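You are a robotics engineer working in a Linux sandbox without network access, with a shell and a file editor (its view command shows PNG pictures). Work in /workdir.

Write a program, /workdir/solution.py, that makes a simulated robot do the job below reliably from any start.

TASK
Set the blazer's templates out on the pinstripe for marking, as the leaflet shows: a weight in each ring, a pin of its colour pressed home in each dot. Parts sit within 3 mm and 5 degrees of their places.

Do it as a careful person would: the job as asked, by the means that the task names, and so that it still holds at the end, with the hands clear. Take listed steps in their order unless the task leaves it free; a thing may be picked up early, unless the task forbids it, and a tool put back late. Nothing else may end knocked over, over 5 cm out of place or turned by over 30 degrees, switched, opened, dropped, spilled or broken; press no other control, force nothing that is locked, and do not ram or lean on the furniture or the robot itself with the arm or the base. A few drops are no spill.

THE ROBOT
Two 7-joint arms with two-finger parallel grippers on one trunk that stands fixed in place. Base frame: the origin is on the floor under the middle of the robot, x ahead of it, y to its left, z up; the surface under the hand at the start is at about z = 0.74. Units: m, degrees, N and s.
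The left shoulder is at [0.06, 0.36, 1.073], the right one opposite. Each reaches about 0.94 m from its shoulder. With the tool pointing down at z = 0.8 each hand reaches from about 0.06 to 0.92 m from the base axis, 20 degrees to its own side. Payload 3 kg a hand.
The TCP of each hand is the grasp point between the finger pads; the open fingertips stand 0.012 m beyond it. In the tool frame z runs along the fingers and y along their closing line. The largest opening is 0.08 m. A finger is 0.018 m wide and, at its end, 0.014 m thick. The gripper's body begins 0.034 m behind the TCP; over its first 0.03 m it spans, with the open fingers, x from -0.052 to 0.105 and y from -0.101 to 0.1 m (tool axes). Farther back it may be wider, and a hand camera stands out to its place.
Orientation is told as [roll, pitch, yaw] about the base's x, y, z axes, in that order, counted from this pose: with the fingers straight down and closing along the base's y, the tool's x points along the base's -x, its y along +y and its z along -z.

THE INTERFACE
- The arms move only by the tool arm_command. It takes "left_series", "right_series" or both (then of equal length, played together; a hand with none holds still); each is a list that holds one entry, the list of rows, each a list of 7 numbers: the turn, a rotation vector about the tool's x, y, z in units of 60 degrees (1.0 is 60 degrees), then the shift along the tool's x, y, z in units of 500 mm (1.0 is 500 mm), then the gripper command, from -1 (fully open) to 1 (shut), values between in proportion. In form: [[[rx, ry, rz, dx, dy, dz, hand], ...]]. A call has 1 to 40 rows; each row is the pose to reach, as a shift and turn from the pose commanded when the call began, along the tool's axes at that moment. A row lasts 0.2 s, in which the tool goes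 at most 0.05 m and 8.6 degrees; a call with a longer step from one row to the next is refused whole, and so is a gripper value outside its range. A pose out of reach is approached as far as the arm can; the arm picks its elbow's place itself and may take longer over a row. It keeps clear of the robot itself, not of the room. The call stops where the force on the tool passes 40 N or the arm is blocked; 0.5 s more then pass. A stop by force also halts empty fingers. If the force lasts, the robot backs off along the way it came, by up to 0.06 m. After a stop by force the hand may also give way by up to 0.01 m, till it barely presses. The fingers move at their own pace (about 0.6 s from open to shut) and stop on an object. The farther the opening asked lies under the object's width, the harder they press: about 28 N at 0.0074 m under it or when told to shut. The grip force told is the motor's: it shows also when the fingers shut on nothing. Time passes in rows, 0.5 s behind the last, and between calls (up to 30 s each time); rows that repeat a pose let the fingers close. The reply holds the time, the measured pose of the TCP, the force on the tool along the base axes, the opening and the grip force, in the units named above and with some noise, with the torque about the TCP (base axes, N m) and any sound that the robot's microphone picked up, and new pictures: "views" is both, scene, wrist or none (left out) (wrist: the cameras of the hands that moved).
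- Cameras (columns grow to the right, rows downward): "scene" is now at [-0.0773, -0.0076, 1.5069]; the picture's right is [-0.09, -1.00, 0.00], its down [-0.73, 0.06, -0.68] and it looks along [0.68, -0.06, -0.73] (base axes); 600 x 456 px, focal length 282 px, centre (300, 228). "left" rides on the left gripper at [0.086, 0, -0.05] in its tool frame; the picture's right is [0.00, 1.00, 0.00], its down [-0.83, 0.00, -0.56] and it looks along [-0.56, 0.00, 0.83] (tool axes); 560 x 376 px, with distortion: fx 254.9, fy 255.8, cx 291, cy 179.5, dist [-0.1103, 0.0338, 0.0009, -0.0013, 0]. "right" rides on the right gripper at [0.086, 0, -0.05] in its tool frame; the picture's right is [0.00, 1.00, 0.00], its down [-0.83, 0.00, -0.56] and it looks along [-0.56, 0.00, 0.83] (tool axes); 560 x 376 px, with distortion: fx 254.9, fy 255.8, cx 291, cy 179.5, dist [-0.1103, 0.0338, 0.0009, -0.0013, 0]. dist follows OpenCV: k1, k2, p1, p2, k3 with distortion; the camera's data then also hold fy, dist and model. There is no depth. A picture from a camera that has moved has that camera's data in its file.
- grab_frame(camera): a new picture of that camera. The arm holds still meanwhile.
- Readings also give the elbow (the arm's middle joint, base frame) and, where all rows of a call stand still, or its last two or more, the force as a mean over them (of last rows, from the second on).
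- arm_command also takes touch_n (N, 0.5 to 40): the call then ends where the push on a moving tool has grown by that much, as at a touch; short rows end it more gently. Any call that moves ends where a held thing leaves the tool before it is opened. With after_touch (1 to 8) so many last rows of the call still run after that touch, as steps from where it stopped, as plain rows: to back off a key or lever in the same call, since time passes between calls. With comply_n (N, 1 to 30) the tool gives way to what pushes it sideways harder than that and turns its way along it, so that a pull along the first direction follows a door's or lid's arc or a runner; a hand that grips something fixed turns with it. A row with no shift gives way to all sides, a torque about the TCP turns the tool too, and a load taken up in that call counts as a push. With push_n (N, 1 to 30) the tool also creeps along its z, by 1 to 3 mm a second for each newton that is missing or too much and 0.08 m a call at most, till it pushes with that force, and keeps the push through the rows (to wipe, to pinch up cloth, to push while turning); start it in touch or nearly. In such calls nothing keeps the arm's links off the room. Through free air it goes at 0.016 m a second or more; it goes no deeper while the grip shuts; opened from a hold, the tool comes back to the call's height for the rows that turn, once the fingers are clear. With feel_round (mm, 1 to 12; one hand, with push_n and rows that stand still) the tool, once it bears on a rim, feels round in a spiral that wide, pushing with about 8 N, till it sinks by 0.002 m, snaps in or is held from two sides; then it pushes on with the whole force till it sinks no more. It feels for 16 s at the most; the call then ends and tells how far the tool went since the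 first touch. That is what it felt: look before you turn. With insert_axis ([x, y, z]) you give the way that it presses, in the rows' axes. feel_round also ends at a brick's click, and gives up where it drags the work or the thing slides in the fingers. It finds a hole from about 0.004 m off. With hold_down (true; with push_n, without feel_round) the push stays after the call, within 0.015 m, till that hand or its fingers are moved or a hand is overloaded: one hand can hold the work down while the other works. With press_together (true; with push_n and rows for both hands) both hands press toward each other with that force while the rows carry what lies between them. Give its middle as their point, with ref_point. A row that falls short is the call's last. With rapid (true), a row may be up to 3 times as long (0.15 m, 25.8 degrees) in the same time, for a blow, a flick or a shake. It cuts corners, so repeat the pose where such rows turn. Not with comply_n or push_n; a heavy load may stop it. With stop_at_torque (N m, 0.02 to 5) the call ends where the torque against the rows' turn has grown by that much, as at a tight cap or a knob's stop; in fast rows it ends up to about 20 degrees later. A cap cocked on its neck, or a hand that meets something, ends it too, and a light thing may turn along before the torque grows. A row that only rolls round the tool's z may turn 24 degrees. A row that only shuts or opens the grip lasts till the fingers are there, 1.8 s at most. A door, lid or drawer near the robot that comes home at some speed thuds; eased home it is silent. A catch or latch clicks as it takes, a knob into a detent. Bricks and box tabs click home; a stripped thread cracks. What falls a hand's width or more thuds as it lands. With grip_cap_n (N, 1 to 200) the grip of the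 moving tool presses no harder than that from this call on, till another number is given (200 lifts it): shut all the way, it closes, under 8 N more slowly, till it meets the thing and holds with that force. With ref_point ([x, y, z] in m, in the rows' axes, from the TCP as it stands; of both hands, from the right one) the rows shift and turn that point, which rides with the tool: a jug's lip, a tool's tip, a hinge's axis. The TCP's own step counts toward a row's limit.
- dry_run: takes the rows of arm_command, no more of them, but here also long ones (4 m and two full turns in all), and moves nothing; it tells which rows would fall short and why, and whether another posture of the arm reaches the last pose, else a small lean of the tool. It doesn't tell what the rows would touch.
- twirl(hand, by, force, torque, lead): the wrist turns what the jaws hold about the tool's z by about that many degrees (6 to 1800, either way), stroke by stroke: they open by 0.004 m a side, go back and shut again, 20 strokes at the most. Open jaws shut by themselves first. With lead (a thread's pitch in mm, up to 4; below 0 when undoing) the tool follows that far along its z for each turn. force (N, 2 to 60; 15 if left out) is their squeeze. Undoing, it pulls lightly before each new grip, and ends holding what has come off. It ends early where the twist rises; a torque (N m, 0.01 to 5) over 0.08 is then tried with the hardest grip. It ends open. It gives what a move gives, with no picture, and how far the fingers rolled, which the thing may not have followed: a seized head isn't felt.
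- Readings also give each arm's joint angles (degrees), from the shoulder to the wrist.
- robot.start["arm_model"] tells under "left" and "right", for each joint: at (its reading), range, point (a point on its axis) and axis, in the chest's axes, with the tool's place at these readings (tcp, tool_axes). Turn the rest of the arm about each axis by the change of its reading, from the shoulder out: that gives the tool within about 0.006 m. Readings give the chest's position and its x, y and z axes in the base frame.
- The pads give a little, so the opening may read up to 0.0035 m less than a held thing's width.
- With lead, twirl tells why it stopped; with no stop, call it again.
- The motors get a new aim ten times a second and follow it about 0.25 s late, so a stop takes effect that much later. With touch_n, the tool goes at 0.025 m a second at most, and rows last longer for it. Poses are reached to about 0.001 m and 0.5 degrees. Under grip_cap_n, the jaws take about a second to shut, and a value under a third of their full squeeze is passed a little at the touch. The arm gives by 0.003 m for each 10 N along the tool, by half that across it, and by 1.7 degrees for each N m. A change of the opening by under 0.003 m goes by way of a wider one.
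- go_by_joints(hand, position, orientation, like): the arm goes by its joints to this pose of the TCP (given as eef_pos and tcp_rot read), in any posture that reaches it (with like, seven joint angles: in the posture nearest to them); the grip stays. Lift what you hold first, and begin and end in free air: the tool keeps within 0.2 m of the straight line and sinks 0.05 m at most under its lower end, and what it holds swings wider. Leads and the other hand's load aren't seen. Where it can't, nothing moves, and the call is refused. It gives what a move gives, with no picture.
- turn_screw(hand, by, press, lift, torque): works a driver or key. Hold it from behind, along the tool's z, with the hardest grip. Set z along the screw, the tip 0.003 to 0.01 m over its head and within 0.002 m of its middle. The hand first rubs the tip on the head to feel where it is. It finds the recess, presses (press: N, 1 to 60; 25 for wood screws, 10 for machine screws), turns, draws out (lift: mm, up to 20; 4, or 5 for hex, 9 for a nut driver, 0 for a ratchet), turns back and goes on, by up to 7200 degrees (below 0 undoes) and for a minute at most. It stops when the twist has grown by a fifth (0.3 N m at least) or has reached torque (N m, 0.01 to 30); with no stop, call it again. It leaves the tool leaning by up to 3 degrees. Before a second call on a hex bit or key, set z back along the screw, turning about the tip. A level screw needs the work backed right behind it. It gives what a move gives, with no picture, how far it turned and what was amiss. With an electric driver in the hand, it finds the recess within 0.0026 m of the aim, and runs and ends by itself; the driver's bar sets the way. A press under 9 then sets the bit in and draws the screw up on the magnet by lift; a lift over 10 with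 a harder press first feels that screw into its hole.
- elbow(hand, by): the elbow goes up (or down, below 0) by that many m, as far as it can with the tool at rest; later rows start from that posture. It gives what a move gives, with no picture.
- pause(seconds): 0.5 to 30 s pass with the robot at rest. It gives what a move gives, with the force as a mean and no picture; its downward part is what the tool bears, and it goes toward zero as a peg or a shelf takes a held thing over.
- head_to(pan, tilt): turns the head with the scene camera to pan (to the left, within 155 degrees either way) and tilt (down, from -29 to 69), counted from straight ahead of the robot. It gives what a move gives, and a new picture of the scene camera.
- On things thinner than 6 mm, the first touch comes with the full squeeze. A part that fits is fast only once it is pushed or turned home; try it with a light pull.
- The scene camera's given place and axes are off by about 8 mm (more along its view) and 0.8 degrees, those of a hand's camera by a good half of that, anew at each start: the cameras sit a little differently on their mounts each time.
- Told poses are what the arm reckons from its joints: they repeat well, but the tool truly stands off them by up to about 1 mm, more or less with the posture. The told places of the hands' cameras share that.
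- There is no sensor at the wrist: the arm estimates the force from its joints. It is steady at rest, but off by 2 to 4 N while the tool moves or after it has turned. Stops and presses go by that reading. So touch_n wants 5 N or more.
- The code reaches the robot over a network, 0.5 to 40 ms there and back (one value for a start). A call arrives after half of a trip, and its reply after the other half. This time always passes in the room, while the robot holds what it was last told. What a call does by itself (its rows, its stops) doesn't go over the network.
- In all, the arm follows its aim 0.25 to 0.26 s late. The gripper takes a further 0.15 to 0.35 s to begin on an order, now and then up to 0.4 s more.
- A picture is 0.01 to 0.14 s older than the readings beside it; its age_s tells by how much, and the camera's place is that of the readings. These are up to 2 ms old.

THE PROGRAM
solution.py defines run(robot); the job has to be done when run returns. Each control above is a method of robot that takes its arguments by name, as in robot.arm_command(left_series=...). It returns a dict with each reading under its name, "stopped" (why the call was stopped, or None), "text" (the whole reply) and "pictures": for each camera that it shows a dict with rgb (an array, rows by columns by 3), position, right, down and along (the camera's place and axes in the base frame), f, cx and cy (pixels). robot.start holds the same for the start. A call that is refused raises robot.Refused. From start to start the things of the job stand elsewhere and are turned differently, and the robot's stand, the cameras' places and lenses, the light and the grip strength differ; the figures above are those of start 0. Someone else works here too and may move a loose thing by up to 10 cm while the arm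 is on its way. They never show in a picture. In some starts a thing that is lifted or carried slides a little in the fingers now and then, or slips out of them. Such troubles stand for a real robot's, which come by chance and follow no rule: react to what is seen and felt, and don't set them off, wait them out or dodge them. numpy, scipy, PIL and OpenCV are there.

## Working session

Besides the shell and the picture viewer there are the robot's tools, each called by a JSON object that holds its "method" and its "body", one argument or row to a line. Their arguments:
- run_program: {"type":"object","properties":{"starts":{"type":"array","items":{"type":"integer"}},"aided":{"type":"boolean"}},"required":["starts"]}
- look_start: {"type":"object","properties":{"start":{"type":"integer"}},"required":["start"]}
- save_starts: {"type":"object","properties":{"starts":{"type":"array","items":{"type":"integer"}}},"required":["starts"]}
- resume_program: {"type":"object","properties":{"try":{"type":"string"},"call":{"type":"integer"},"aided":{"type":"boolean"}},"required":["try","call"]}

Start 0 reads:
time: 0.0
left_eef_pos: [0.611, 0.1426, 1.0431]
left_tcp_rot: [0.0, 0.0, -0.2]
left_contact_force: [0.0, 0.0, 0.0]
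left_ft_torque: [0.0, 0.0, 0.0]
left_opening: 0.0802
left_gripper_force: 0.0
left_joint angles: [17.6, 9.1, 4.2, 111.2, -0.8, 59.7, 21.9]
left_elbow: [0.183, 0.3151, 1.372]
right_eef_pos: [0.4758, -0.3228, 1.0928]
right_tcp_rot: [0.0, 0.0, 0.1]
right_contact_force: [0.0, 0.0, 0.0]
right_ft_torque: [0.0, 0.0, 0.0]
right_opening: 0.0802
right_gripper_force: 0.0
right_joint angles: [-0.4, -23.8, 5.0, 139.9, 2.2, 63.9, 3.2]
right_elbow: [0.0081, -0.3518, 1.395]
chest position: [0.0001, 0.0001, 1.0732]
chest axes: [[1.0, 0.0004, 0.0], [-0.0004, 1.0, 0.0], [0.0, 0.0, 1.0]]
head pan, tilt: [-4.9, 46.8]
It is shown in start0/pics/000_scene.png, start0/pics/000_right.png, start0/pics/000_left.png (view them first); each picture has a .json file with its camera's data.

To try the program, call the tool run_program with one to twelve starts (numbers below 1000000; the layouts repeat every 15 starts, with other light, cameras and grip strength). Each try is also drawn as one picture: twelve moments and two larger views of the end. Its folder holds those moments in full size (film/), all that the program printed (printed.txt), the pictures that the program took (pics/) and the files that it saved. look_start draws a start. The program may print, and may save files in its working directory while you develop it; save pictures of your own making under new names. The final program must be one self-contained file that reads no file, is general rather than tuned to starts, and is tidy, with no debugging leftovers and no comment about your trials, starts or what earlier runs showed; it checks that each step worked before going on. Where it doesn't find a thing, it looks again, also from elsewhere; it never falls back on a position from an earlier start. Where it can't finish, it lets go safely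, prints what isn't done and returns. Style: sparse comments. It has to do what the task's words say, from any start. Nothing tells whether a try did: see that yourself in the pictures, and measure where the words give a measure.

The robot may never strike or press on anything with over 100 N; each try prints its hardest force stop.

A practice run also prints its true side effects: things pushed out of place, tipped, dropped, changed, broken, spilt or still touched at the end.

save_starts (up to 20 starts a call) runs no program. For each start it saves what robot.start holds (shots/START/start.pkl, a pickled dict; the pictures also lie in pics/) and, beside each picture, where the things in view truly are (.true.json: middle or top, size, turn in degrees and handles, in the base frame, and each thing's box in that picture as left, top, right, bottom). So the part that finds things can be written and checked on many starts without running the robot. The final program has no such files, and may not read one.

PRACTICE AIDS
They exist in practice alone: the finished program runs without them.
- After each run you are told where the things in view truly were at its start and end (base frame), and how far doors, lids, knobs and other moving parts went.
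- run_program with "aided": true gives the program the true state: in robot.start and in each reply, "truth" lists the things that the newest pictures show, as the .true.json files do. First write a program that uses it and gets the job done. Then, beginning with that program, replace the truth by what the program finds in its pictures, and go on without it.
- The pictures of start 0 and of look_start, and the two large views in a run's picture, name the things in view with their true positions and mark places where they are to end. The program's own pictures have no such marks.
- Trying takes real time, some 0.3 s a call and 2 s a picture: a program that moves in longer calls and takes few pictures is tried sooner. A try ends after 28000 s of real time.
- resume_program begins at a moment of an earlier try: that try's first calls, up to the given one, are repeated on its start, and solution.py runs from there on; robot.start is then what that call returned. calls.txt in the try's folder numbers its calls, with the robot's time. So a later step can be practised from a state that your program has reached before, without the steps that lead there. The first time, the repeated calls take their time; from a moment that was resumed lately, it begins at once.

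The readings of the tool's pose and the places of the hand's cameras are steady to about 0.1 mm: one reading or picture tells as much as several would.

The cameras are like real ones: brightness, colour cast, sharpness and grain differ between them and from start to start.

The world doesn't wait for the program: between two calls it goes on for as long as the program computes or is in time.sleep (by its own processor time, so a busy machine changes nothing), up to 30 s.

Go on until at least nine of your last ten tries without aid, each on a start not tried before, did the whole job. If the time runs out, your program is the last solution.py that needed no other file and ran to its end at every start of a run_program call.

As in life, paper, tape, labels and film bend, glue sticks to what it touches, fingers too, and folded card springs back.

```bash
cd /workdir; ls -laR . | head -50; cat start0/pics/*.json; nproc; free -g; python3 -c "import cv2, scipy, numpy; print(cv2.__version__, scipy.__version__, numpy.__version__)"
```

```text
.:
total 16
drwxr-xr-x  4 agent agent 4096 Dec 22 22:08 .
drwxr-xr-x 22 root  root  4096 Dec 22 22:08 ..
drwxr-xr-x  2 agent agent 4096 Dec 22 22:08 pics
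drwxr-xr-x  3 agent agent 4096 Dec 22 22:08 start0

./pics:
total 8
drwxr-xr-x 2 agent agent 4096 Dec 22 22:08 .
drwxr-xr-x 4 agent agent 4096 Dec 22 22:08 ..

./start0:
total 12
drwxr-xr-x 3 agent agent 4096 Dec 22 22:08 .
drwxr-xr-x 4 agent agent 4096 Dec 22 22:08 ..
drwxr-xr-x 2 agent agent 4096 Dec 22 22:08 pics

./start0/pics:
total 868
drwxr-xr-x 2 agent agent   4096 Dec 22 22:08 .
drwxr-xr-x 3 agent agent   4096 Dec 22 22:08 ..
-rw-r--r-- 1 agent agent    273 Jan  1  1970 000_left.json
-rw-r--r-- 1 agent agent 305781 Jan  1  1970 000_left.png
-rw-r--r-- 1 agent agent    273 Jan  1  1970 000_right.json
-rw-r--r-- 1 agent agent 234490 Jan  1  1970 000_right.png
-rw-r--r-- 1 agent agent    201 Jan  1  1970 000_scene.json
-rw-r--r-- 1 agent agent 322671 Jan  1  1970 000_scene.png
{"position": [0.5247, 0.1431, 1.093], "right": [0.0031, 1.0, 0.001], "down": [0.8265, -0.0031, 0.5629], "along": [0.5629, -0.0008, -0.8265], "f": 254.9, "cx": 291.0, "cy": 179.5, "fy": 255.8, "dist": [-0.1103, 0.0338, 0.0009, -0.0013, 0], "model": "radial", "age_s": 0.022}{"position": [0.3894, -0.3223, 1.1438], "right": [-0.0006, 1.0, 0.0009], "down": [0.8267, -0.0, 0.5626], "along": [0.5626, 0.0011, -0.8267], "f": 254.9, "cx": 291.0, "cy": 179.5, "fy": 255.8, "dist": [-0.1103, 0.0338, 0.0009, -0.0013, 0], "model": "radial", "age_s": 0.041}{"position": [-0.0773, -0.0076, 1.5069], "right": [-0.0858, -0.9963, 0.0], "down": [-0.7265, 0.0626, -0.6844], "along": [0.6818, -0.0587, -0.7291], "f": 281.6, "cx": 300.0, "cy": 228.0, "age_s": 0.038}2
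               total        used        free      shared  buff/cache   available
Mem:               3           0           3           0           0           3
Swap:              0           0           0
4.12.0 1.16.1 2.3.5
```

View /workdir/start0/pics/000_scene.png

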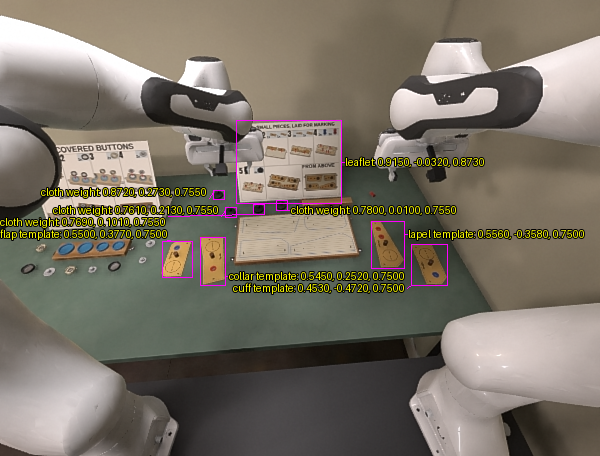

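View /workdir/start0/pics/000_right.png

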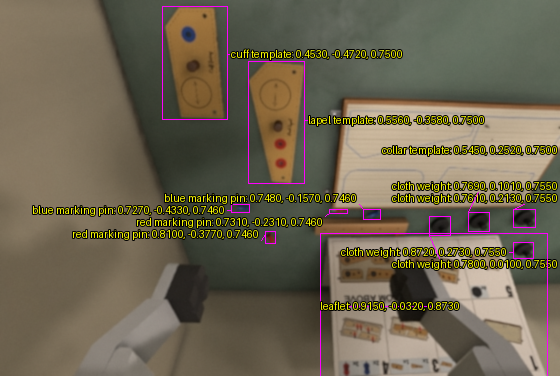

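View /workdir/start0/pics/000_left.png

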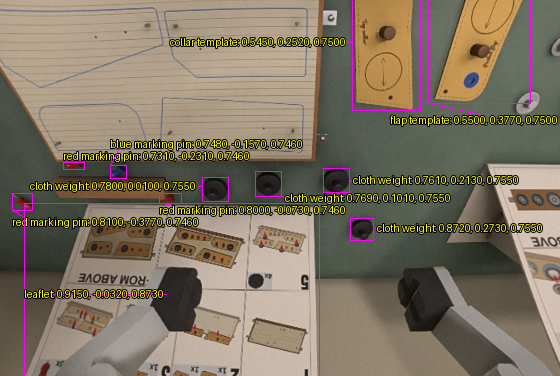

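{"method": "save_starts", "body": {
  "starts": [0,1,2,3,4,5,6,7,8,9,10,11,12,13,14]
}}

```text
shots/0: start.pkl, pics/000_scene.true.json, pics/000_right.true.json, pics/000_left.true.json
shots/1: start.pkl, pics/000_scene.true.json, pics/000_right.true.json, pics/000_left.true.json
shots/2: start.pkl, pics/000_scene.true.json, pics/000_right.true.json, pics/000_left.true.json
shots/3: start.pkl, pics/000_scene.true.json, pics/000_right.true.json, pics/000_left.true.json
shots/4: start.pkl, pics/000_scene.true.json, pics/000_right.true.json, pics/000_left.true.json
shots/5: start.pkl, pics/000_scene.true.json, pics/000_right.true.json, pics/000_left.true.json
shots/6: start.pkl, pics/000_scene.true.json, pics/000_right.true.json, pics/000_left.true.json
shots/7: start.pkl, pics/000_scene.true.json, pics/000_right.true.json, pics/000_left.true.json
shots/8: start.pkl, pics/000_scene.true.json, pics/000_right.true.json, pics/000_left.true.json
shots/9: start.pkl, pics/000_scene.true.json, pics/000_right.true.json, pics/000_left.true.json
shots/10: start.pkl, pics/000_scene.true.json, pics/000_right.true.json, pics/000_left.true.json
shots/11: start.pkl, pics/000_scene.true.json, pics/000_right.true.json, pics/000_left.true.json
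shots/12: start.pkl, pics/000_scene.true.json, pics/000_right.true.json, pics/000_left.true.json
shots/13: start.pkl, pics/000_scene.true.json, pics/000_right.true.json, pics/000_left.true.json
shots/14: start.pkl, pics/000_scene.true.json, pics/000_right.true.json, pics/000_left.true.json
```

{"method": "look_start", "body": {
  "start": 1
}}

```text
time: 0.0
left_eef_pos: [0.5562, 0.3148, 1.0227]
left_tcp_rot: [0.0, 0.0, 0.2]
left_contact_force: [0.0, 0.0, 0.0]
left_ft_torque: [0.0, 0.0, 0.0]
left_opening: 0.08
left_gripper_force: 0.1
left_joint angles: [2.0, -5.1, 3.2, 132.1, 0.4, 53.0, 5.0]
left_elbow: [0.114, 0.354, 1.395]
right_eef_pos: [0.5768, -0.1886, 1.0058]
right_tcp_rot: [0.0, 0.0, 0.0]
right_contact_force: [0.0, 0.0, 0.0]
right_ft_torque: [0.0, 0.0, 0.0]
right_opening: 0.08
right_gripper_force: 0.0
right_joint angles: [13.1, 3.7, 5.3, 124.2, -0.4, 52.2, 18.6]
right_elbow: [0.158, -0.329, 1.383]
chest position: [-0.0, 0.0002, 1.0729]
chest axes: [[1.0, 0.0, 0.0], [0.0, 1.0, 0.0], [0.0, 0.0, 1.0]]
head pan, tilt: [0.0, 48.4]
pictures: runs/002_start1/pics/000_scene.png, runs/002_start1/pics/000_right.png, runs/002_start1/pics/000_left.png
```

```bash
cd /workdir; ls shots/0 shots/0/pics; for c in scene right left; do cat shots/0/pics/000_$c.true.json; echo; done; python3 -c "
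import pickle
d=pickle.load(open('shots/0/start.pkl','rb'))
for k,v in d.items():
    if k=='pictures':
        for c,p in v.items(): print(c,{a:(b if a!='rgb' else b.shape) for a,b in p.items()})
    else: print(k,repr(v))
"
```

```text
shots/0:
pics
start.pkl

shots/0/pics:
000_left.json
000_left.png
000_left.true.json
000_right.json
000_right.png
000_right.true.json
000_scene.json
000_scene.png
000_scene.true.json
{"time_s": 0.0, "things": [{"name": "collar template", "centre": [0.545, 0.252, 0.75], "size": [0.209, 0.08, 0.021], "yaw": 12.0, "tilt": 0, "foot_top_z": [0.74, 0.761], "box": [200, 237, 225, 285]}, {"name": "cloth weight", "centre": [0.761, 0.213, 0.755], "size": [0.042, 0.042, 0.03], "yaw": -3.0, "tilt": 0, "foot_top_z": [0.74, 0.77], "box": [225, 207, 236, 217]}, {"name": "flap template", "centre": [0.55, 0.377, 0.75], "size": [0.15, 0.068, 0.021], "yaw": 178.0, "tilt": 0, "foot_top_z": [0.74, 0.761], "box": [162, 241, 192, 277]}, {"name": "cloth weight", "centre": [0.872, 0.273, 0.755], "size": [0.042, 0.042, 0.03], "yaw": -30.0, "tilt": 0, "foot_top_z": [0.74, 0.77], "box": [213, 190, 224, 199]}, {"name": "cuff template", "centre": [0.453, -0.472, 0.75], "size": [0.16, 0.072, 0.021], "yaw": 177.0, "tilt": 0, "foot_top_z": [0.74, 0.761], "box": [411, 244, 447, 285]}, {"name": "cloth weight", "centre": [0.769, 0.101, 0.755], "size": [0.042, 0.042, 0.03], "yaw": 5.0, "tilt": 0, "foot_top_z": [0.74, 0.77], "box": [253, 204, 264, 214]}, {"name": "lapel template", "centre": [0.556, -0.358, 0.75], "size": [0.215, 0.082, 0.021], "yaw": 175.0, "tilt": 0, "foot_top_z": [0.74, 0.761], "box": [371, 221, 404, 268]}, {"name": "cloth weight", "centre": [0.78, 0.01, 0.755], "size": [0.042, 0.042, 0.03], "yaw": 90.0, "tilt": 0, "foot_top_z": [0.74, 0.77], "box": [276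, 200, 287, 210]}, {"name": "red marking pin", "centre": [0.731, -0.231, 0.746], "size": [0.012, 0.012, 0.038], "yaw": -170.0, "tilt": 90, "foot_top_z": [0.74, 0.752]}, {"name": "blue marking pin", "centre": [0.727, -0.433, 0.746], "size": [0.012, 0.012, 0.038], "yaw": 178.0, "tilt": 90, "foot_top_z": [0.74, 0.752]}, {"name": "blue marking pin", "centre": [0.748, -0.157, 0.746], "size": [0.012, 0.012, 0.038], "yaw": -148.0, "tilt": 90, "foot_top_z": [0.74, 0.752]}, {"name": "red marking pin", "centre": [0.8, -0.073, 0.746], "size": [0.012, 0.012, 0.038], "yaw": 11.0, "tilt": 90, "foot_top_z": [0.738, 0.754]}, {"name": "red marking pin", "centre": [0.81, -0.377, 0.746], "size": [0.012, 0.012, 0.038], "yaw": 112.0, "tilt": 90, "foot_top_z": [0.74, 0.752]}, {"name": "leaflet", "centre": [0.915, -0.032, 0.873], "size": [0.42, 0.193, 0.265], "yaw": -90.0, "tilt": 0, "foot_top_z": [0.74, 1.005], "box": [236, 120, 341, 203]}]}
{"time_s": 0.0, "things": [{"name": "collar template", "centre": [0.545, 0.252, 0.75], "size": [0.209, 0.08, 0.021], "yaw": 12.0, "tilt": 0, "foot_top_z": [0.74, 0.761], "box": [562, 133, 583, 172]}, {"name": "cloth weight", "centre": [0.761, 0.213, 0.755], "size": [0.042, 0.042, 0.03], "yaw": -3.0, "tilt": 0, "foot_top_z": [0.74, 0.77], "box": [513, 209, 535, 227]}, {"name": "flap template", "centre": [0.55, 0.377, 0.75], "size": [0.15, 0.068, 0.021], "yaw": 178.0, "tilt": 0, "foot_top_z": [0.74, 0.761]}, {"name": "cloth weight", "centre": [0.872, 0.273, 0.755], "size": [0.042, 0.042, 0.03], "yaw": -30.0, "tilt": 0, "foot_top_z": [0.74, 0.77], "box": [513, 242, 533, 258]}, {"name": "cuff template", "centre": [0.453, -0.472, 0.75], "size": [0.16, 0.072, 0.021], "yaw": 177.0, "tilt": 0, "foot_top_z": [0.74, 0.761], "box": [162, 6, 227, 119]}, {"name": "cloth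 weight", "centre": [0.769, 0.101, 0.755], "size": [0.042, 0.042, 0.03], "yaw": 5.0, "tilt": 0, "foot_top_z": [0.74, 0.77], "box": [468, 212, 489, 231]}, {"name": "lapel template", "centre": [0.556, -0.358, 0.75], "size": [0.215, 0.082, 0.021], "yaw": 175.0, "tilt": 0, "foot_top_z": [0.74, 0.761], "box": [248, 61, 304, 183]}, {"name": "cloth weight", "centre": [0.78, 0.01, 0.755], "size": [0.042, 0.042, 0.03], "yaw": 90.0, "tilt": 0, "foot_top_z": [0.74, 0.77], "box": [429, 216, 450, 235]}, {"name": "red marking pin", "centre": [0.731, -0.231, 0.746], "size": [0.012, 0.012, 0.038], "yaw": -170.0, "tilt": 90, "foot_top_z": [0.74, 0.752], "box": [329, 209, 347, 213]}, {"name": "blue marking pin", "centre": [0.727, -0.433, 0.746], "size": [0.012, 0.012, 0.038], "yaw": 178.0, "tilt": 90, "foot_top_z": [0.74, 0.752], "box": [231, 204, 249, 212]}, {"name": "blue marking pin", "centre": [0.748, -0.157, 0.746], "size": [0.012, 0.012, 0.038], "yaw": -148.0, "tilt": 90, "foot_top_z": [0.74, 0.752], "box": [363, 209, 380, 219]}, {"name": "red marking pin", "centre": [0.8, -0.073, 0.746], "size": [0.012, 0.012, 0.038], "yaw": 11.0, "tilt": 90, "foot_top_z": [0.738, 0.754]}, {"name": "red marking pin", "centre": [0.81, -0.377, 0.746], "size": [0.012, 0.012, 0.038], "yaw": 112.0, "tilt": 90, "foot_top_z": [0.74, 0.752], "box": [265, 231, 275, 243]}, {"name": "leaflet", "centre": [0.915, -0.032, 0.873], "size": [0.42, 0.193, 0.265], "yaw": -90.0, "tilt": 0, "foot_top_z": [0.74, 1.005], "box": [320, 233, 547, 383]}]}
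{"time_s": 0.0, "things": [{"name": "collar template", "centre": [0.545, 0.252, 0.75], "size": [0.209, 0.08, 0.021], "yaw": 12.0, "tilt": 0, "foot_top_z": [0.74, 0.761], "box": [352, -22, 420, 110]}, {"name": "cloth weight", "centre": [0.761, 0.213, 0.755], "size": [0.042, 0.042, 0.03], "yaw": -3.0, "tilt": 0, "foot_top_z": [0.74, 0.77], "box": [323, 168, 349, 192]}, {"name": "flap template", "centre": [0.55, 0.377, 0.75], "size": [0.15, 0.068, 0.021], "yaw": 178.0, "tilt": 0, "foot_top_z": [0.74, 0.761], "box": [428, -19, 530, 103]}, {"name": "cloth weight", "centre": [0.872, 0.273, 0.755], "size": [0.042, 0.042, 0.03], "yaw": -30.0, "tilt": 0, "foot_top_z": [0.74, 0.77], "box": [350, 218, 373, 240]}, {"name": "cuff template", "centre": [0.453, -0.472, 0.75], "size": [0.16, 0.072, 0.021], "yaw": 177.0, "tilt": 0, "foot_top_z": [0.74, 0.761]}, {"name": "cloth weight", "centre": [0.769, 0.101, 0.755], "size": [0.042, 0.042, 0.03], "yaw": 5.0, "tilt": 0, "foot_top_z": [0.74, 0.77], "box": [255, 171, 281, 196]}, {"name": "lapel template", "centre": [0.556, -0.358, 0.75], "size": [0.215, 0.082, 0.021], "yaw": 175.0, "tilt": 0, "foot_top_z": [0.74, 0.761]}, {"name": "cloth weight", "centre": [0.78, 0.01, 0.755], "size": [0.042, 0.042, 0.03], "yaw": 90.0, "tilt": 0, "foot_top_z": [0.74, 0.77], "box": [202, 177, 228, 201]}, {"name": "red marking pin", "centre": [0.731, -0.231, 0.746], "size": [0.012, 0.012, 0.038], "yaw": -170.0, "tilt": 90, "foot_top_z": [0.74, 0.752], "box": [63, 162, 84, 169]}, {"name": "blue marking pin", "centre": [0.727, -0.433, 0.746], "size": [0.012, 0.012, 0.038], "yaw": 178.0, "tilt": 90, "foot_top_z": [0.74, 0.752]}, {"name": "blue marking pin", "centre": [0.748, -0.157, 0.746], "size": [0.012, 0.012, 0.038], "yaw": -148.0, "tilt": 90, "foot_top_z":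 [0.74, 0.752], "box": [110, 165, 126, 178]}, {"name": "red marking pin", "centre": [0.8, -0.073, 0.746], "size": [0.012, 0.012, 0.038], "yaw": 11.0, "tilt": 90, "foot_top_z": [0.738, 0.754], "box": [159, 193, 181, 203]}, {"name": "red marking pin", "centre": [0.81, -0.377, 0.746], "size": [0.012, 0.012, 0.038], "yaw": 112.0, "tilt": 90, "foot_top_z": [0.74, 0.752], "box": [12, 193, 32, 210]}, {"name": "leaflet", "centre": [0.915, -0.032, 0.873], "size": [0.42, 0.193, 0.265], "yaw": -90.0, "tilt": 0, "foot_top_z": [0.74, 1.005], "box": [24, 203, 319, 383]}]}
stopped None
text 'time: 0.0\nleft_eef_pos: [0.611, 0.1426, 1.0431]\nleft_tcp_rot: [0.0, 0.0, -0.2]\nleft_contact_force: [0.0, 0.0, 0.0]\nleft_ft_torque: [0.0, 0.0, 0.0]\nleft_opening: 0.0802\nleft_gripper_force: 0.0\nleft_joint angles: [17.6, 9.1, 4.2, 111.2, -0.8, 59.7, 21.9]\nleft_elbow: [0.183, 0.3151, 1.372]\nright_eef_pos: [0.4758, -0.3228, 1.0928]\nright_tcp_rot: [0.0, 0.0, 0.1]\nright_contact_force: [0.0, 0.0, 0.0]\nright_ft_torque: [0.0, 0.0, 0.0]\nright_opening: 0.0802\nright_gripper_force: 0.0\nright_joint angles: [-0.4, -23.8, 5.0, 139.9, 2.2, 63.9, 3.2]\nright_elbow: [0.0081, -0.3518, 1.395]\nchest position: [0.0001, 0.0001, 1.0732]\nchest axes: [[1.0, 0.0004, 0.0], [-0.0004, 1.0, 0.0], [0.0, 0.0, 1.0]]\nhead pan, tilt: [-4.9, 46.8]'
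time 0.0
left_eef_pos [0.611, 0.1426, 1.0431]
left_tcp_rot [0.0, 0.0, -0.2]
left_contact_force [0.0, 0.0, 0.0]
left_ft_torque [0.0, 0.0, 0.0]
left_opening 0.0802
left_gripper_force 0.0
left_joint angles [17.6, 9.1, 4.2, 111.2, -0.8, 59.7, 21.9]
left_elbow [0.183, 0.3151, 1.372]
right_eef_pos [0.4758, -0.3228, 1.0928]
right_tcp_rot [0.0, 0.0, 0.1]
right_contact_force [0.0, 0.0, 0.0]
right_ft_torque [0.0, 0.0, 0.0]
right_opening 0.0802
right_gripper_force 0.0
right_joint angles [-0.4, -23.8, 5.0, 139.9, 2.2, 63.9, 3.2]
right_elbow [0.0081, -0.3518, 1.395]
chest position [0.0001, 0.0001, 1.0732]
chest axes [[1.0, 0.0004, 0.0], [-0.0004, 1.0, 0.0], [0.0, 0.0, 1.0]]
head pan, tilt [-4.9, 46.8]
scene {'position': array([-0.0773, -0.0076,  1.5069]), 'right': array([-0.0858, -0.9963,  0.    ]), 'down': array([-0.7265,  0.0626, -0.6844]), 'along': array([ 0.6818, -0.0587, -0.7291]), 'f': 281.6, 'cx': 300.0, 'cy': 228.0, 'age_s': 0.038, 'rgb': (456, 600, 3)}
right {'position': array([ 0.3894, -0.3223,  1.1438]), 'right': array([-6.e-04,  1.e+00,  9.e-04]), 'down': array([ 0.8267, -0.    ,  0.5626]), 'along': array([ 0.5626,  0.0011, -0.8267]), 'f': 254.9, 'cx': 291.0, 'cy': 179.5, 'fy': 255.8, 'dist': array([-0.1103,  0.0338,  0.0009, -0.0013,  0.    ]), 'model': 'radial', 'age_s': 0.041, 'rgb': (376, 560, 3)}
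left {'position': array([0.5247, 0.1431, 1.093 ]), 'right': array([0.0031, 1.    , 0.001 ]), 'down': array([ 0.8265, -0.0031,  0.5629]), 'along': array([ 5.629e-01, -8.000e-04, -8.265e-01]), 'f': 254.9, 'cx': 291.0, 'cy': 179.5, 'fy': 255.8, 'dist': array([-0.1103,  0.0338,  0.0009, -0.0013,  0.    ]), 'model': 'radial', 'age_s': 0.022, 'rgb': (376, 560, 3)}
arm_model {'left': {'at': [17.57, 9.09, 4.18, 111.18, -0.77, 59.74, 21.9], 'range': [[-164.0, 164.0], [-99.0, 99.0], [-164.0, 164.0], [6.0, 174.0], [-164.0, 164.0], [-33.0, 179.0], [-209.0, 119.0]], 'point': [[0.06, 0.36, 0.0], [0.06, 0.36, 0.0], [0.1076, 0.3449, 0.312], [0.1832, 0.3147, 0.299], [0.5295, 0.1754, 0.1769], [0.5295, 0.1754, 0.1769], [0.6111, 0.1423, 0.0699]], 'axis': [[0.0, 0.0, -1.0], [0.3019, 0.9534, 0.0], [-0.1506, 0.0477, -0.9875], [0.3697, 0.9291, -0.0115], [-0.8005, 0.3248, 0.5037], [0.376, 0.9266, 0.0001], [-0.0003, 0.0, 1.0]], 'slides': [False, False, False, False, False, False, False], 'tcp': [0.6111, 0.1423, -0.0301], 'tool_axes': [[-1.0, 0.0033, -0.0003], [0.0033, 1.0, 0.0], [0.0003, 0.0, -1.0]]}, 'right': {'at': [-0.38, -23.83, 5.01, 139.92, 2.23, 63.85, 3.18], 'range': [[-164.0, 164.0], [-99.0, 99.0], [-164.0, 164.0], [6.0, 174.0], [-164.0, 164.0], [-33.0, 179.0], [-209.0, 119.0]], 'point': [[0.06, -0.36, 0.0], [0.06, -0.36, 0.0], [-0.0677, -0.3592, 0.2891], [0.0075, -0.3524, 0.3223], [0.3878, -0.3278, 0.227], [0.3878, -0.3278, 0.227], [0.4757, -0.3229, 0.12]], 'axis': [[0.0, 0.0, 1.0], [0.0066, 1.0, 0.0], [-0.404, 0.0027, 0.9147], [-0.0734, 0.9967, -0.0353], [0.8963, 0.0504, -0.4407], [-0.0563, 0.9984, -0.0004], [0.0, -0.0004, -1.0]], 'slides': [False, False, False, False, False, False, False], 'tcp': [0.4757, -0.323, 0.02], 'tool_axes': [[-1.0, -0.0008, 0.0], [-0.0008, 1.0, -0.0004], [0.0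, -0.0004, -1.0]]}}
```

View /workdir/runs/002_start1/pics/000_scene.png

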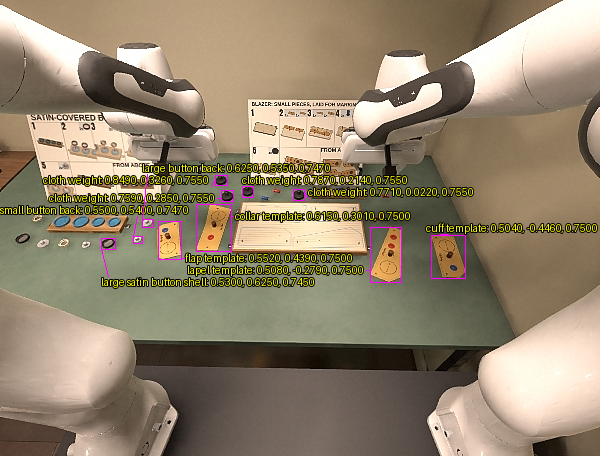

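View /workdir/runs/002_start1/pics/000_right.png

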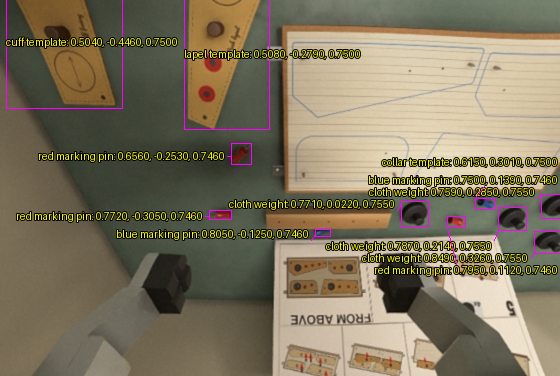

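View /workdir/runs/002_start1/pics/000_left.png

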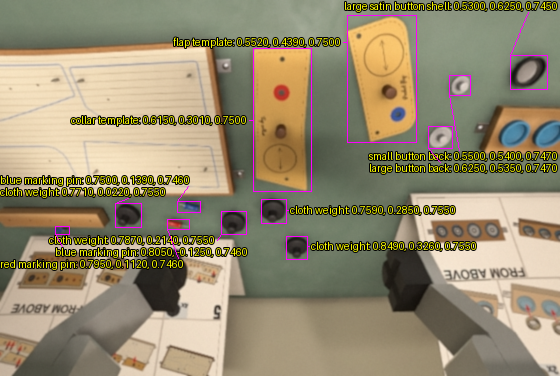

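```bash
cd /workdir; cat > lst.py <<'E'
import json,pickle,sys
for s in range(15):
    d=pickle.load(open(f'shots/{s}/start.pkl','rb'))
    print('==',s,d['left_eef_pos'],d['right_eef_pos'],d['head pan, tilt'],d['chest position'], d['pictures']['left']['f'],d['pictures']['right']['f'],d['pictures']['scene']['f'])
    seen=set()
    for c in ('scene','left','right'):
        for t in json.load(open(f'shots/{s}/pics/000_{c}.true.json'))['things']:
            seen.add((t['name'],tuple(t['centre']),t['yaw'],t['tilt'],tuple(t['size'])))
    o={}
    for t in sorted(seen):
        if 'button' in t[0]: continue
        o.setdefault(t[0],[]).append('(%.3f %.3f %.3f|%d%s)'%(*t[1],t[2],'' if t[3] in(0,90) else ' t%d'%t[3]))
    print('; '.join(k.replace(' template','').replace(' marking pin','')+' '+' '.join(v) for k,v in o.items()))
E
python3 lst.py
```

```text
== 0 [0.611, 0.1426, 1.0431] [0.4758, -0.3228, 1.0928] [-4.9, 46.8] [0.0001, 0.0001, 1.0732] 254.9 254.9 281.6
blue (0.727 -0.433 0.746|178) (0.748 -0.157 0.746|-148); cloth weight (0.761 0.213 0.755|-3) (0.769 0.101 0.755|5) (0.780 0.010 0.755|90) (0.872 0.273 0.755|-30); collar (0.545 0.252 0.750|12); cuff (0.453 -0.472 0.750|177); flap (0.550 0.377 0.750|178); lapel (0.556 -0.358 0.750|175); leaflet (0.915 -0.032 0.873|-90); red (0.731 -0.231 0.746|-170) (0.800 -0.073 0.746|11) (0.810 -0.377 0.746|112)
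== 1 [0.5562, 0.3148, 1.0227] [0.5768, -0.1886, 1.0058] [0.0, 48.4] [-0.0, 0.0002, 1.0729] 254.9 254.9 303.4
blue (0.750 0.139 0.746|-20) (0.805 -0.125 0.746|29); cloth weight (0.759 0.285 0.755|94) (0.771 0.022 0.755|-150) (0.787 0.214 0.755|111) (0.849 0.326 0.755|-84); collar (0.615 0.301 0.750|0); cuff (0.504 -0.446 0.750|176); flap (0.552 0.439 0.750|-161); lapel (0.508 -0.279 0.750|154); red (0.656 -0.253 0.746|46) (0.772 -0.305 0.746|-179) (0.795 0.112 0.746|-18)
== 2 [0.5097, 0.1143, 1.0003] [0.4294, -0.3718, 1.0296] [-1.1, 45.4] [0.0001, 0.0002, 1.073] 254.9 254.9 289.5
blue (0.819 -0.453 0.746|89) (0.898 -0.426 0.746|-153); cloth weight (0.806 -0.070 0.755|91) (0.825 -0.144 0.755|-122) (0.849 0.264 0.755|-149) (0.893 0.128 0.755|-172); collar (0.631 0.144 0.750|9); cuff (0.751 -0.566 0.750|137); flap (0.542 0.281 0.750|-150); lapel (0.641 -0.420 0.750|177); red (0.581 -0.348 0.761|-103 t9) (0.792 -0.208 0.746|-178) (0.806 -0.343 0.764|95 t8)
== 3 [0.5268, 0.192, 1.068] [0.5239, -0.2242, 1.0611] [-5.9, 46.0] [0.0, 0.0, 1.0729] 254.9 254.9 278.7
blue (0.765 0.057 0.746|-62) (0.824 -0.368 0.746|-60); cloth weight (0.777 0.001 0.755|16) (0.784 0.115 0.755|31) (0.793 0.230 0.755|111) (0.820 0.320 0.755|129); collar (0.637 0.254 0.750|-2); cuff (0.545 -0.454 0.750|-175); flap (0.665 0.368 0.750|169); lapel (0.617 -0.323 0.750|179); red (0.545 -0.056 0.763|153 t9) (0.647 -0.106 0.764|-108 t14) (0.734 0.143 0.746|-9)
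== 4 [0.6173, 0.1866, 1.0048] [0.5046, -0.2795, 0.9883] [-8.8, 44.5] [-0.0, -0.0, 1.0731] 254.9 254.9 260.3
blue (0.773 -0.047 0.746|-5) (0.864 -0.448 0.746|176); cloth weight (0.758 -0.123 0.755|32) (0.770 0.032 0.755|78) (0.825 0.285 0.755|40) (0.878 0.150 0.755|143); collar (0.719 0.177 0.750|-5); cuff (0.560 -0.578 0.750|-143); flap (0.644 0.305 0.750|-172); lapel (0.618 -0.423 0.750|179); red (0.723 0.022 0.762|56 t7) (0.728 -0.325 0.746|174) (0.889 -0.395 0.746|78)
== 5 [0.5576, 0.1776, 1.0082] [0.5126, -0.305, 1.082] [-3.7, 47.1] [-0.0001, -0.0002, 1.0729] 254.9 254.9 271.8
blue (0.735 -0.392 0.746|-96) (0.777 -0.463 0.746|162); cloth weight (0.730 0.247 0.755|135) (0.743 0.332 0.755|5) (0.780 0.078 0.755|-54) (0.854 0.273 0.755|49); collar (0.576 0.234 0.750|-4); cuff (0.555 -0.491 0.750|37); flap (0.589 0.390 0.750|-21); lapel (0.574 -0.341 0.750|-180); red (0.731 -0.323 0.746|60) (0.738 -0.202 0.746|58) (0.795 -0.034 0.746|25)
== 6 [0.608, 0.2093, 1.0791] [0.4624, -0.2829, 1.0327] [-4.4, 49.3] [-0.0, 0.0001, 1.073] 254.9 254.9 252.1
blue (0.581 -0.537 0.746|44) (0.713 -0.435 0.746|58); cloth weight (0.732 0.345 0.755|-167) (0.769 0.202 0.755|-136) (0.780 -0.006 0.755|-61) (0.891 0.248 0.755|-35); collar (0.614 0.250 0.750|2); cuff (0.577 -0.425 0.750|-2); flap (0.474 0.381 0.750|-168); lapel (0.616 -0.313 0.750|-176); red (0.702 -0.063 0.765|-117) (0.747 0.003 0.746|10) (0.764 -0.396 0.746|10)
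== 7 [0.4082, 0.0452, 1.0513] [0.4344, -0.3159, 1.095] [-12.9, 46.7] [0.0001, -0.0, 1.0731] 254.9 254.9 243.1
blue (0.497 -0.264 0.761|102 t9) (0.591 -0.535 0.746|103); cloth weight (0.772 0.063 0.755|81) (0.776 -0.131 0.755|-108) (0.817 0.133 0.755|-150) (0.872 0.225 0.755|49); collar (0.611 0.148 0.750|6); cuff (0.449 -0.542 0.750|-84); flap (0.710 0.253 0.750|-3); lapel (0.623 -0.434 0.750|-170); red (0.722 -0.168 0.762|133 t6) (0.782 -0.447 0.746|-63) (0.826 -0.462 0.746|167)
== 8 [0.5705, 0.1386, 1.0407] [0.6016, -0.3416, 1.0243] [-6.6, 47.5] [-0.0001, -0.0, 1.073] 254.9 254.9 280.5
blue (0.693 -0.102 0.765|153) (0.756 -0.353 0.746|163); cloth weight (0.768 0.160 0.755|67) (0.777 -0.019 0.755|-154) (0.782 0.081 0.755|-95) (0.788 0.255 0.755|-119); collar (0.546 0.229 0.752|-163 t2); cuff (0.590 -0.474 0.750|143); flap (0.663 0.374 0.750|0); lapel (0.619 -0.321 0.750|174); leaflet (0.924 -0.035 0.873|-90); red (0.606 -0.102 0.765|27) (0.731 -0.172 0.746|8) (0.874 -0.326 0.746|-102)
== 9 [0.5869, 0.1, 0.9876] [0.4754, -0.284, 0.9954] [-5.1, 49.3] [-0.0001, -0.0002, 1.0729] 254.9 254.9 286.4
blue (0.727 -0.463 0.746|14) (0.738 -0.231 0.746|-145); cloth weight (0.776 0.176 0.755|158) (0.781 0.096 0.755|-162) (0.782 0.358 0.755|-114) (0.902 -0.246 0.755|-162); collar (0.609 0.249 0.750|-2); cuff (0.488 -0.487 0.750|-109); flap (0.500 0.387 0.750|-169); lapel (0.621 -0.336 0.750|177); leaflet (0.929 0.013 0.873|-89); red (0.598 -0.409 0.746|-102) (0.780 0.026 0.746|-176) (0.807 -0.328 0.746|98)
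== 10 [0.5393, 0.2651, 1.0243] [0.5441, -0.2158, 1.0146] [-0.3, 47.9] [0.0, 0.0001, 1.073] 254.9 254.9 256.8
blue (0.504 -0.213 0.747|-168 t81) (0.644 -0.347 0.746|-64); cloth weight (0.748 0.349 0.755|99) (0.765 0.122 0.755|82) (0.770 0.003 0.755|-54) (0.851 0.294 0.755|-155); collar (0.548 0.300 0.750|-176); cuff (0.526 -0.423 0.750|114); flap (0.584 0.422 0.750|176); lapel (0.606 -0.272 0.750|178); red (0.742 -0.055 0.746|149) (0.744 0.062 0.746|-19) (0.770 0.187 0.746|-34)
== 11 [0.5986, 0.2417, 1.0601] [0.6096, -0.2811, 1.0233] [-4.4, 47.2] [0.0001, 0.0001, 1.0731] 254.9 254.9 263.5
blue (0.671 -0.060 0.765|-117) (0.706 -0.250 0.746|-144); cloth weight (0.770 0.052 0.755|82) (0.780 0.303 0.755|-171) (0.788 0.195 0.755|91) (0.878 0.313 0.755|-15); collar (0.615 0.294 0.750|1); cuff (0.573 -0.423 0.750|36); flap (0.576 0.395 0.750|-180); lapel (0.561 -0.277 0.750|176); red (0.516 -0.227 0.746|-96) (0.708 -0.316 0.746|-158) (0.730 -0.117 0.746|27)
== 12 [0.5573, 0.2405, 1.0042] [0.6287, -0.2739, 1.0166] [-2.0, 48.1] [0.0001, -0.0002, 1.073] 254.9 254.9 306.8
blue (0.587 -0.371 0.746|-35) (0.777 -0.349 0.746|37); cloth weight (0.753 0.166 0.755|-7) (0.767 0.059 0.755|-62) (0.811 0.362 0.755|167) (0.855 0.292 0.755|-52); collar (0.501 0.321 0.750|-14); cuff (0.490 -0.428 0.750|-78); flap (0.674 0.449 0.750|170); lapel (0.618 -0.273 0.750|179); red (0.773 0.259 0.746|-34) (0.799 -0.018 0.746|6) (0.827 -0.248 0.746|-120)
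== 13 [0.5634, 0.15, 1.0005] [0.4967, -0.3239, 1.0606] [-2.9, 48.6] [-0.0001, 0.0001, 1.0732] 254.9 254.9 264.5
blue (0.633 -0.483 0.746|-110) (0.716 -0.458 0.746|161); cloth weight (0.763 0.252 0.755|-51) (0.782 -0.069 0.755|-49) (0.783 0.087 0.755|10) (0.785 0.173 0.755|-123); collar (0.537 0.237 0.750|-174); cuff (0.775 -0.541 0.750|180); flap (0.675 0.357 0.750|5); lapel (0.609 -0.380 0.750|-179); red (0.447 -0.423 0.746|-109) (0.767 0.000 0.746|143) (0.864 -0.341 0.746|-78)
== 14 [0.5113, 0.1175, 1.0707] [0.5403, -0.3119, 0.9965] [-3.5, 49.7] [0.0001, -0.0, 1.0731] 254.9 254.9 227.5
blue (0.472 -0.382 0.746|-59) (0.775 -0.269 0.746|-127); cloth weight (0.414 0.388 0.755|-88) (0.765 0.222 0.755|93) (0.776 0.076 0.755|102) (0.847 0.340 0.755|-101); collar (0.615 0.300 0.750|2); cuff (0.613 -0.429 0.750|178); flap (0.705 0.445 0.750|-163); lapel (0.440 -0.231 0.750|-20); red (0.729 0.038 0.746|160) (0.739 -0.119 0.746|-86) (0.744 -0.419 0.746|156)
```

```bash
cd /workdir; python3 -c "
import pickle,cv2,numpy as np
ims=[]
for s in range(15):
    d=pickle.load(open(f'shots/{s}/start.pkl','rb'))
    ims.append(d['pictures']['scene']['rgb'][80:350,:,::-1])
cv2.imwrite('m.png',np.vstack([np.hstack(ims[i*3:i*3+3]) for i in range(5)]))
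"
```

```text
(no output)
```

View /workdir/m.png

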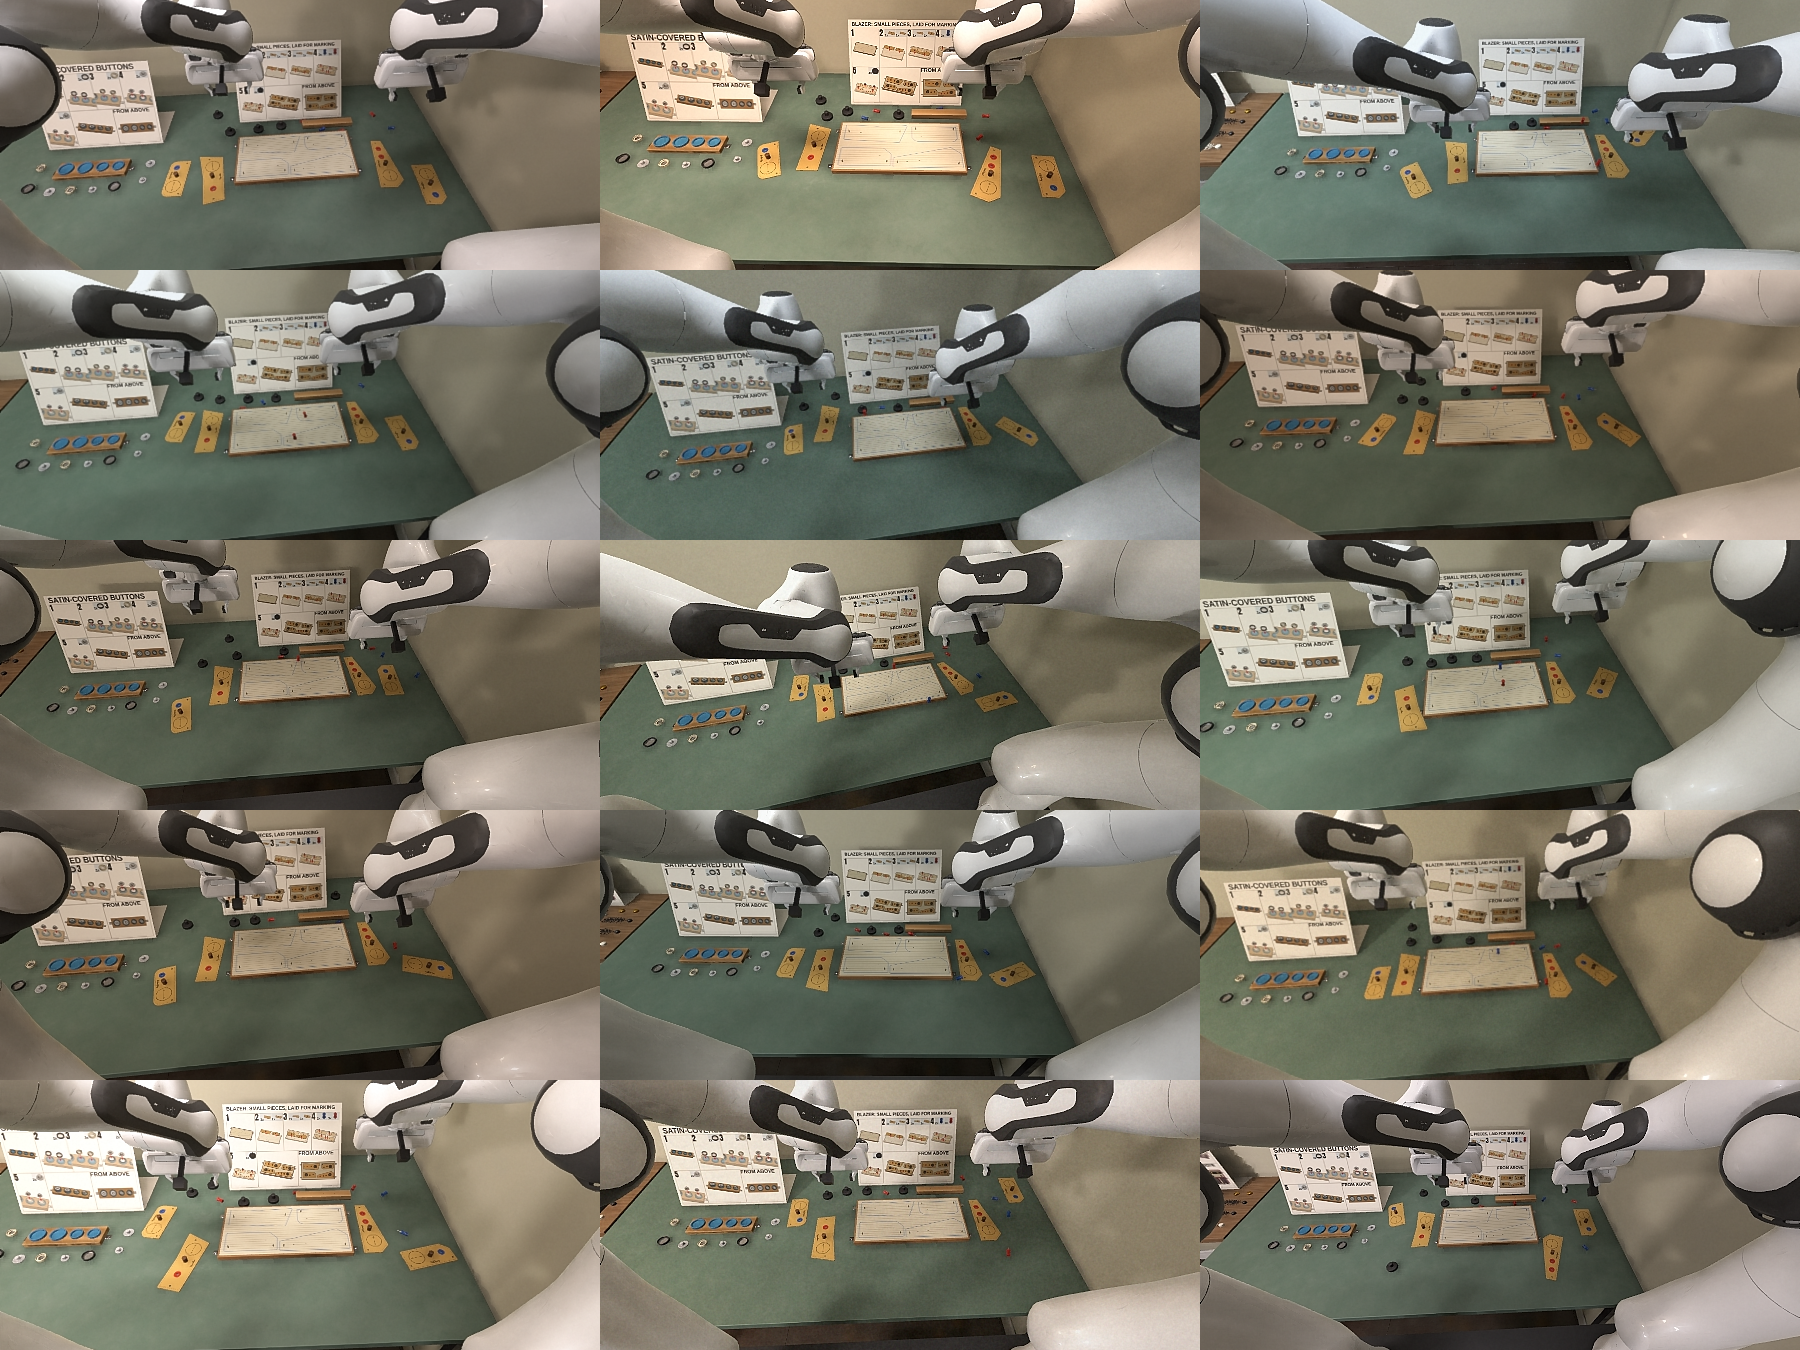

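```bash
cd /workdir; mkdir -p dev; cat > dev/base0.py <<'E'
import numpy as np, pickle, cv2
from scipy.spatial.transform import Rotation as Rot
R0=np.diag([-1.,1,-1])
def ori(r=0,p=0,y=0): return Rot.from_euler('xyz',[r,p,y],degrees=True).as_matrix()@R0
class Arm:
    def __init__(s,robot,name):
        s.r=robot; s.n=name; s.last=robot.start; s.sync(); s.g=1-2*min(0.08,robot.start[name+'_opening'])/0.08
    def meas(s): return np.array(s.last[s.n+'_eef_pos']), ori(*s.last[s.n+'_tcp_rot'])
    def sync(s): s.p,s.R=s.meas()
    def row(s,p,R,g):
        return list(np.degrees(Rot.from_matrix(s.R.T@R).as_rotvec())/60)+list(s.R.T@(p-s.p)/0.5)+[g]
    def go(s,p=None,R=None,g=None,step=0.04,ang=8,hold=0,**k):
        p=s.p if p is None else np.array(p,float); R=s.R if R is None else R; g=s.g if g is None else g
        rv=Rot.from_matrix(R@s.R.T).as_rotvec()
        n=max(1,int(np.ceil(max(np.linalg.norm(p-s.p)/step,np.degrees(np.linalg.norm(rv))/ang))))
        ps=[(s.p+(p-s.p)*i/n,Rot.from_rotvec(rv*i/n).as_matrix()@s.R) for i in range(1,n+1)]
        ps+=[ps[-1]]*hold
        for i in range(0,len(ps),40):
            ch=ps[i:i+40]
            s.last=s.r.arm_command(**{s.n+'_series':[[[float(x) for x in s.row(a,b,g)] for a,b in ch]]},**k)
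            s.p,s.R=ch[-1]; s.g=g
            if s.last['stopped']:
                print('STOP',s.last['stopped']); s.sync(); break
        mp,mR=s.meas()
        print(s.n,'t',s.last['time'],'aim',np.round(p,4),'err mm',np.round((mp-p)*1000,1),'deg',np.round(np.degrees(Rot.from_matrix(mR@R.T).as_rotvec()),2),'F',s.last[s.n+'_contact_force'],'open',s.last[s.n+'_opening'],s.last[s.n+'_gripper_force'],'q',s.last[s.n+'_joint angles'])
        return s.last
    def snap(s,name):
        r=s.r.grab_frame(camera=s.n)
        pic=r['pictures'][s.n]; pic['tcp']=s.meas(); pic['truth']=r.get('truth')
        pickle.dump(pic,open(name+'.pkl','wb')); cv2.imwrite(name+'.png',pic['rgb'][::-1,::-1,::-1])
        return r
    def cam_at(s,c,R,**k):
        return s.go(np.array(c)-R@np.array([0.086,0,-0.05]),R,**k)
E
cat dev/base0.py > solution.py; cat >> solution.py <<'E'
def run(robot):
    L=Arm(robot,'left'); R=Arm(robot,'right')
    R.go([0.45,-0.45,1.05])
    P=ori(0,-36,0)
    L.cam_at([0.62,-0.03,0.99],P); r=L.snap('leaf_all'); print(r['text'], r.keys())
    for i,y in enumerate([0.10,0.0,-0.08,-0.16]):
        L.cam_at([0.745,y,0.975],P); L.snap(f'leaf_top{i}')
    P=ori(0,-26,0)
    for i,y in enumerate([-0.16,-0.03,0.10]):
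        L.cam_at([0.72,y,0.885],P); L.snap(f'leaf_bot{i}')
    L.cam_at([0.6,0.0,1.0],P)
    D=ori(0,34,0)
    L.cam_at([0.59,-0.04,1.05],D); L.snap('board')
    L.cam_at([0.59,0.06,0.95],D); L.snap('board_l')
    L.cam_at([0.59,-0.16,0.95],D); L.snap('board_r')
    L.cam_at([0.55,0.25,0.95],D); L.snap('collar')
    L.cam_at([0.55,0.377,0.92],D); L.snap('flap')
    L.go([0.6,0.3,0.95],ori())
    L.go([0.74,0.213,0.82],ori()); L.snap('weight')
    L.go([0.5,0.4,1.0],ori())
    R.cam_at([0.556,-0.358,0.95],D); R.snap('lapel')
    R.cam_at([0.453,-0.472,0.92],D); R.snap('cuff')
    R.go([0.6,-0.4,0.95],ori())
    R.go([0.727,-0.433,0.79],ori()); R.snap('pin1')
    R.go([0.81,-0.377,0.79],ori()); R.snap('pin2')
    R.go([0.72,-0.231,0.82],ori()); R.snap('pin3')
    R.go([0.5,-0.45,1.0],ori())
    r=robot.head_to(pan=0,tilt=46); print(r['text'])
E
```

```text
(no output)
```

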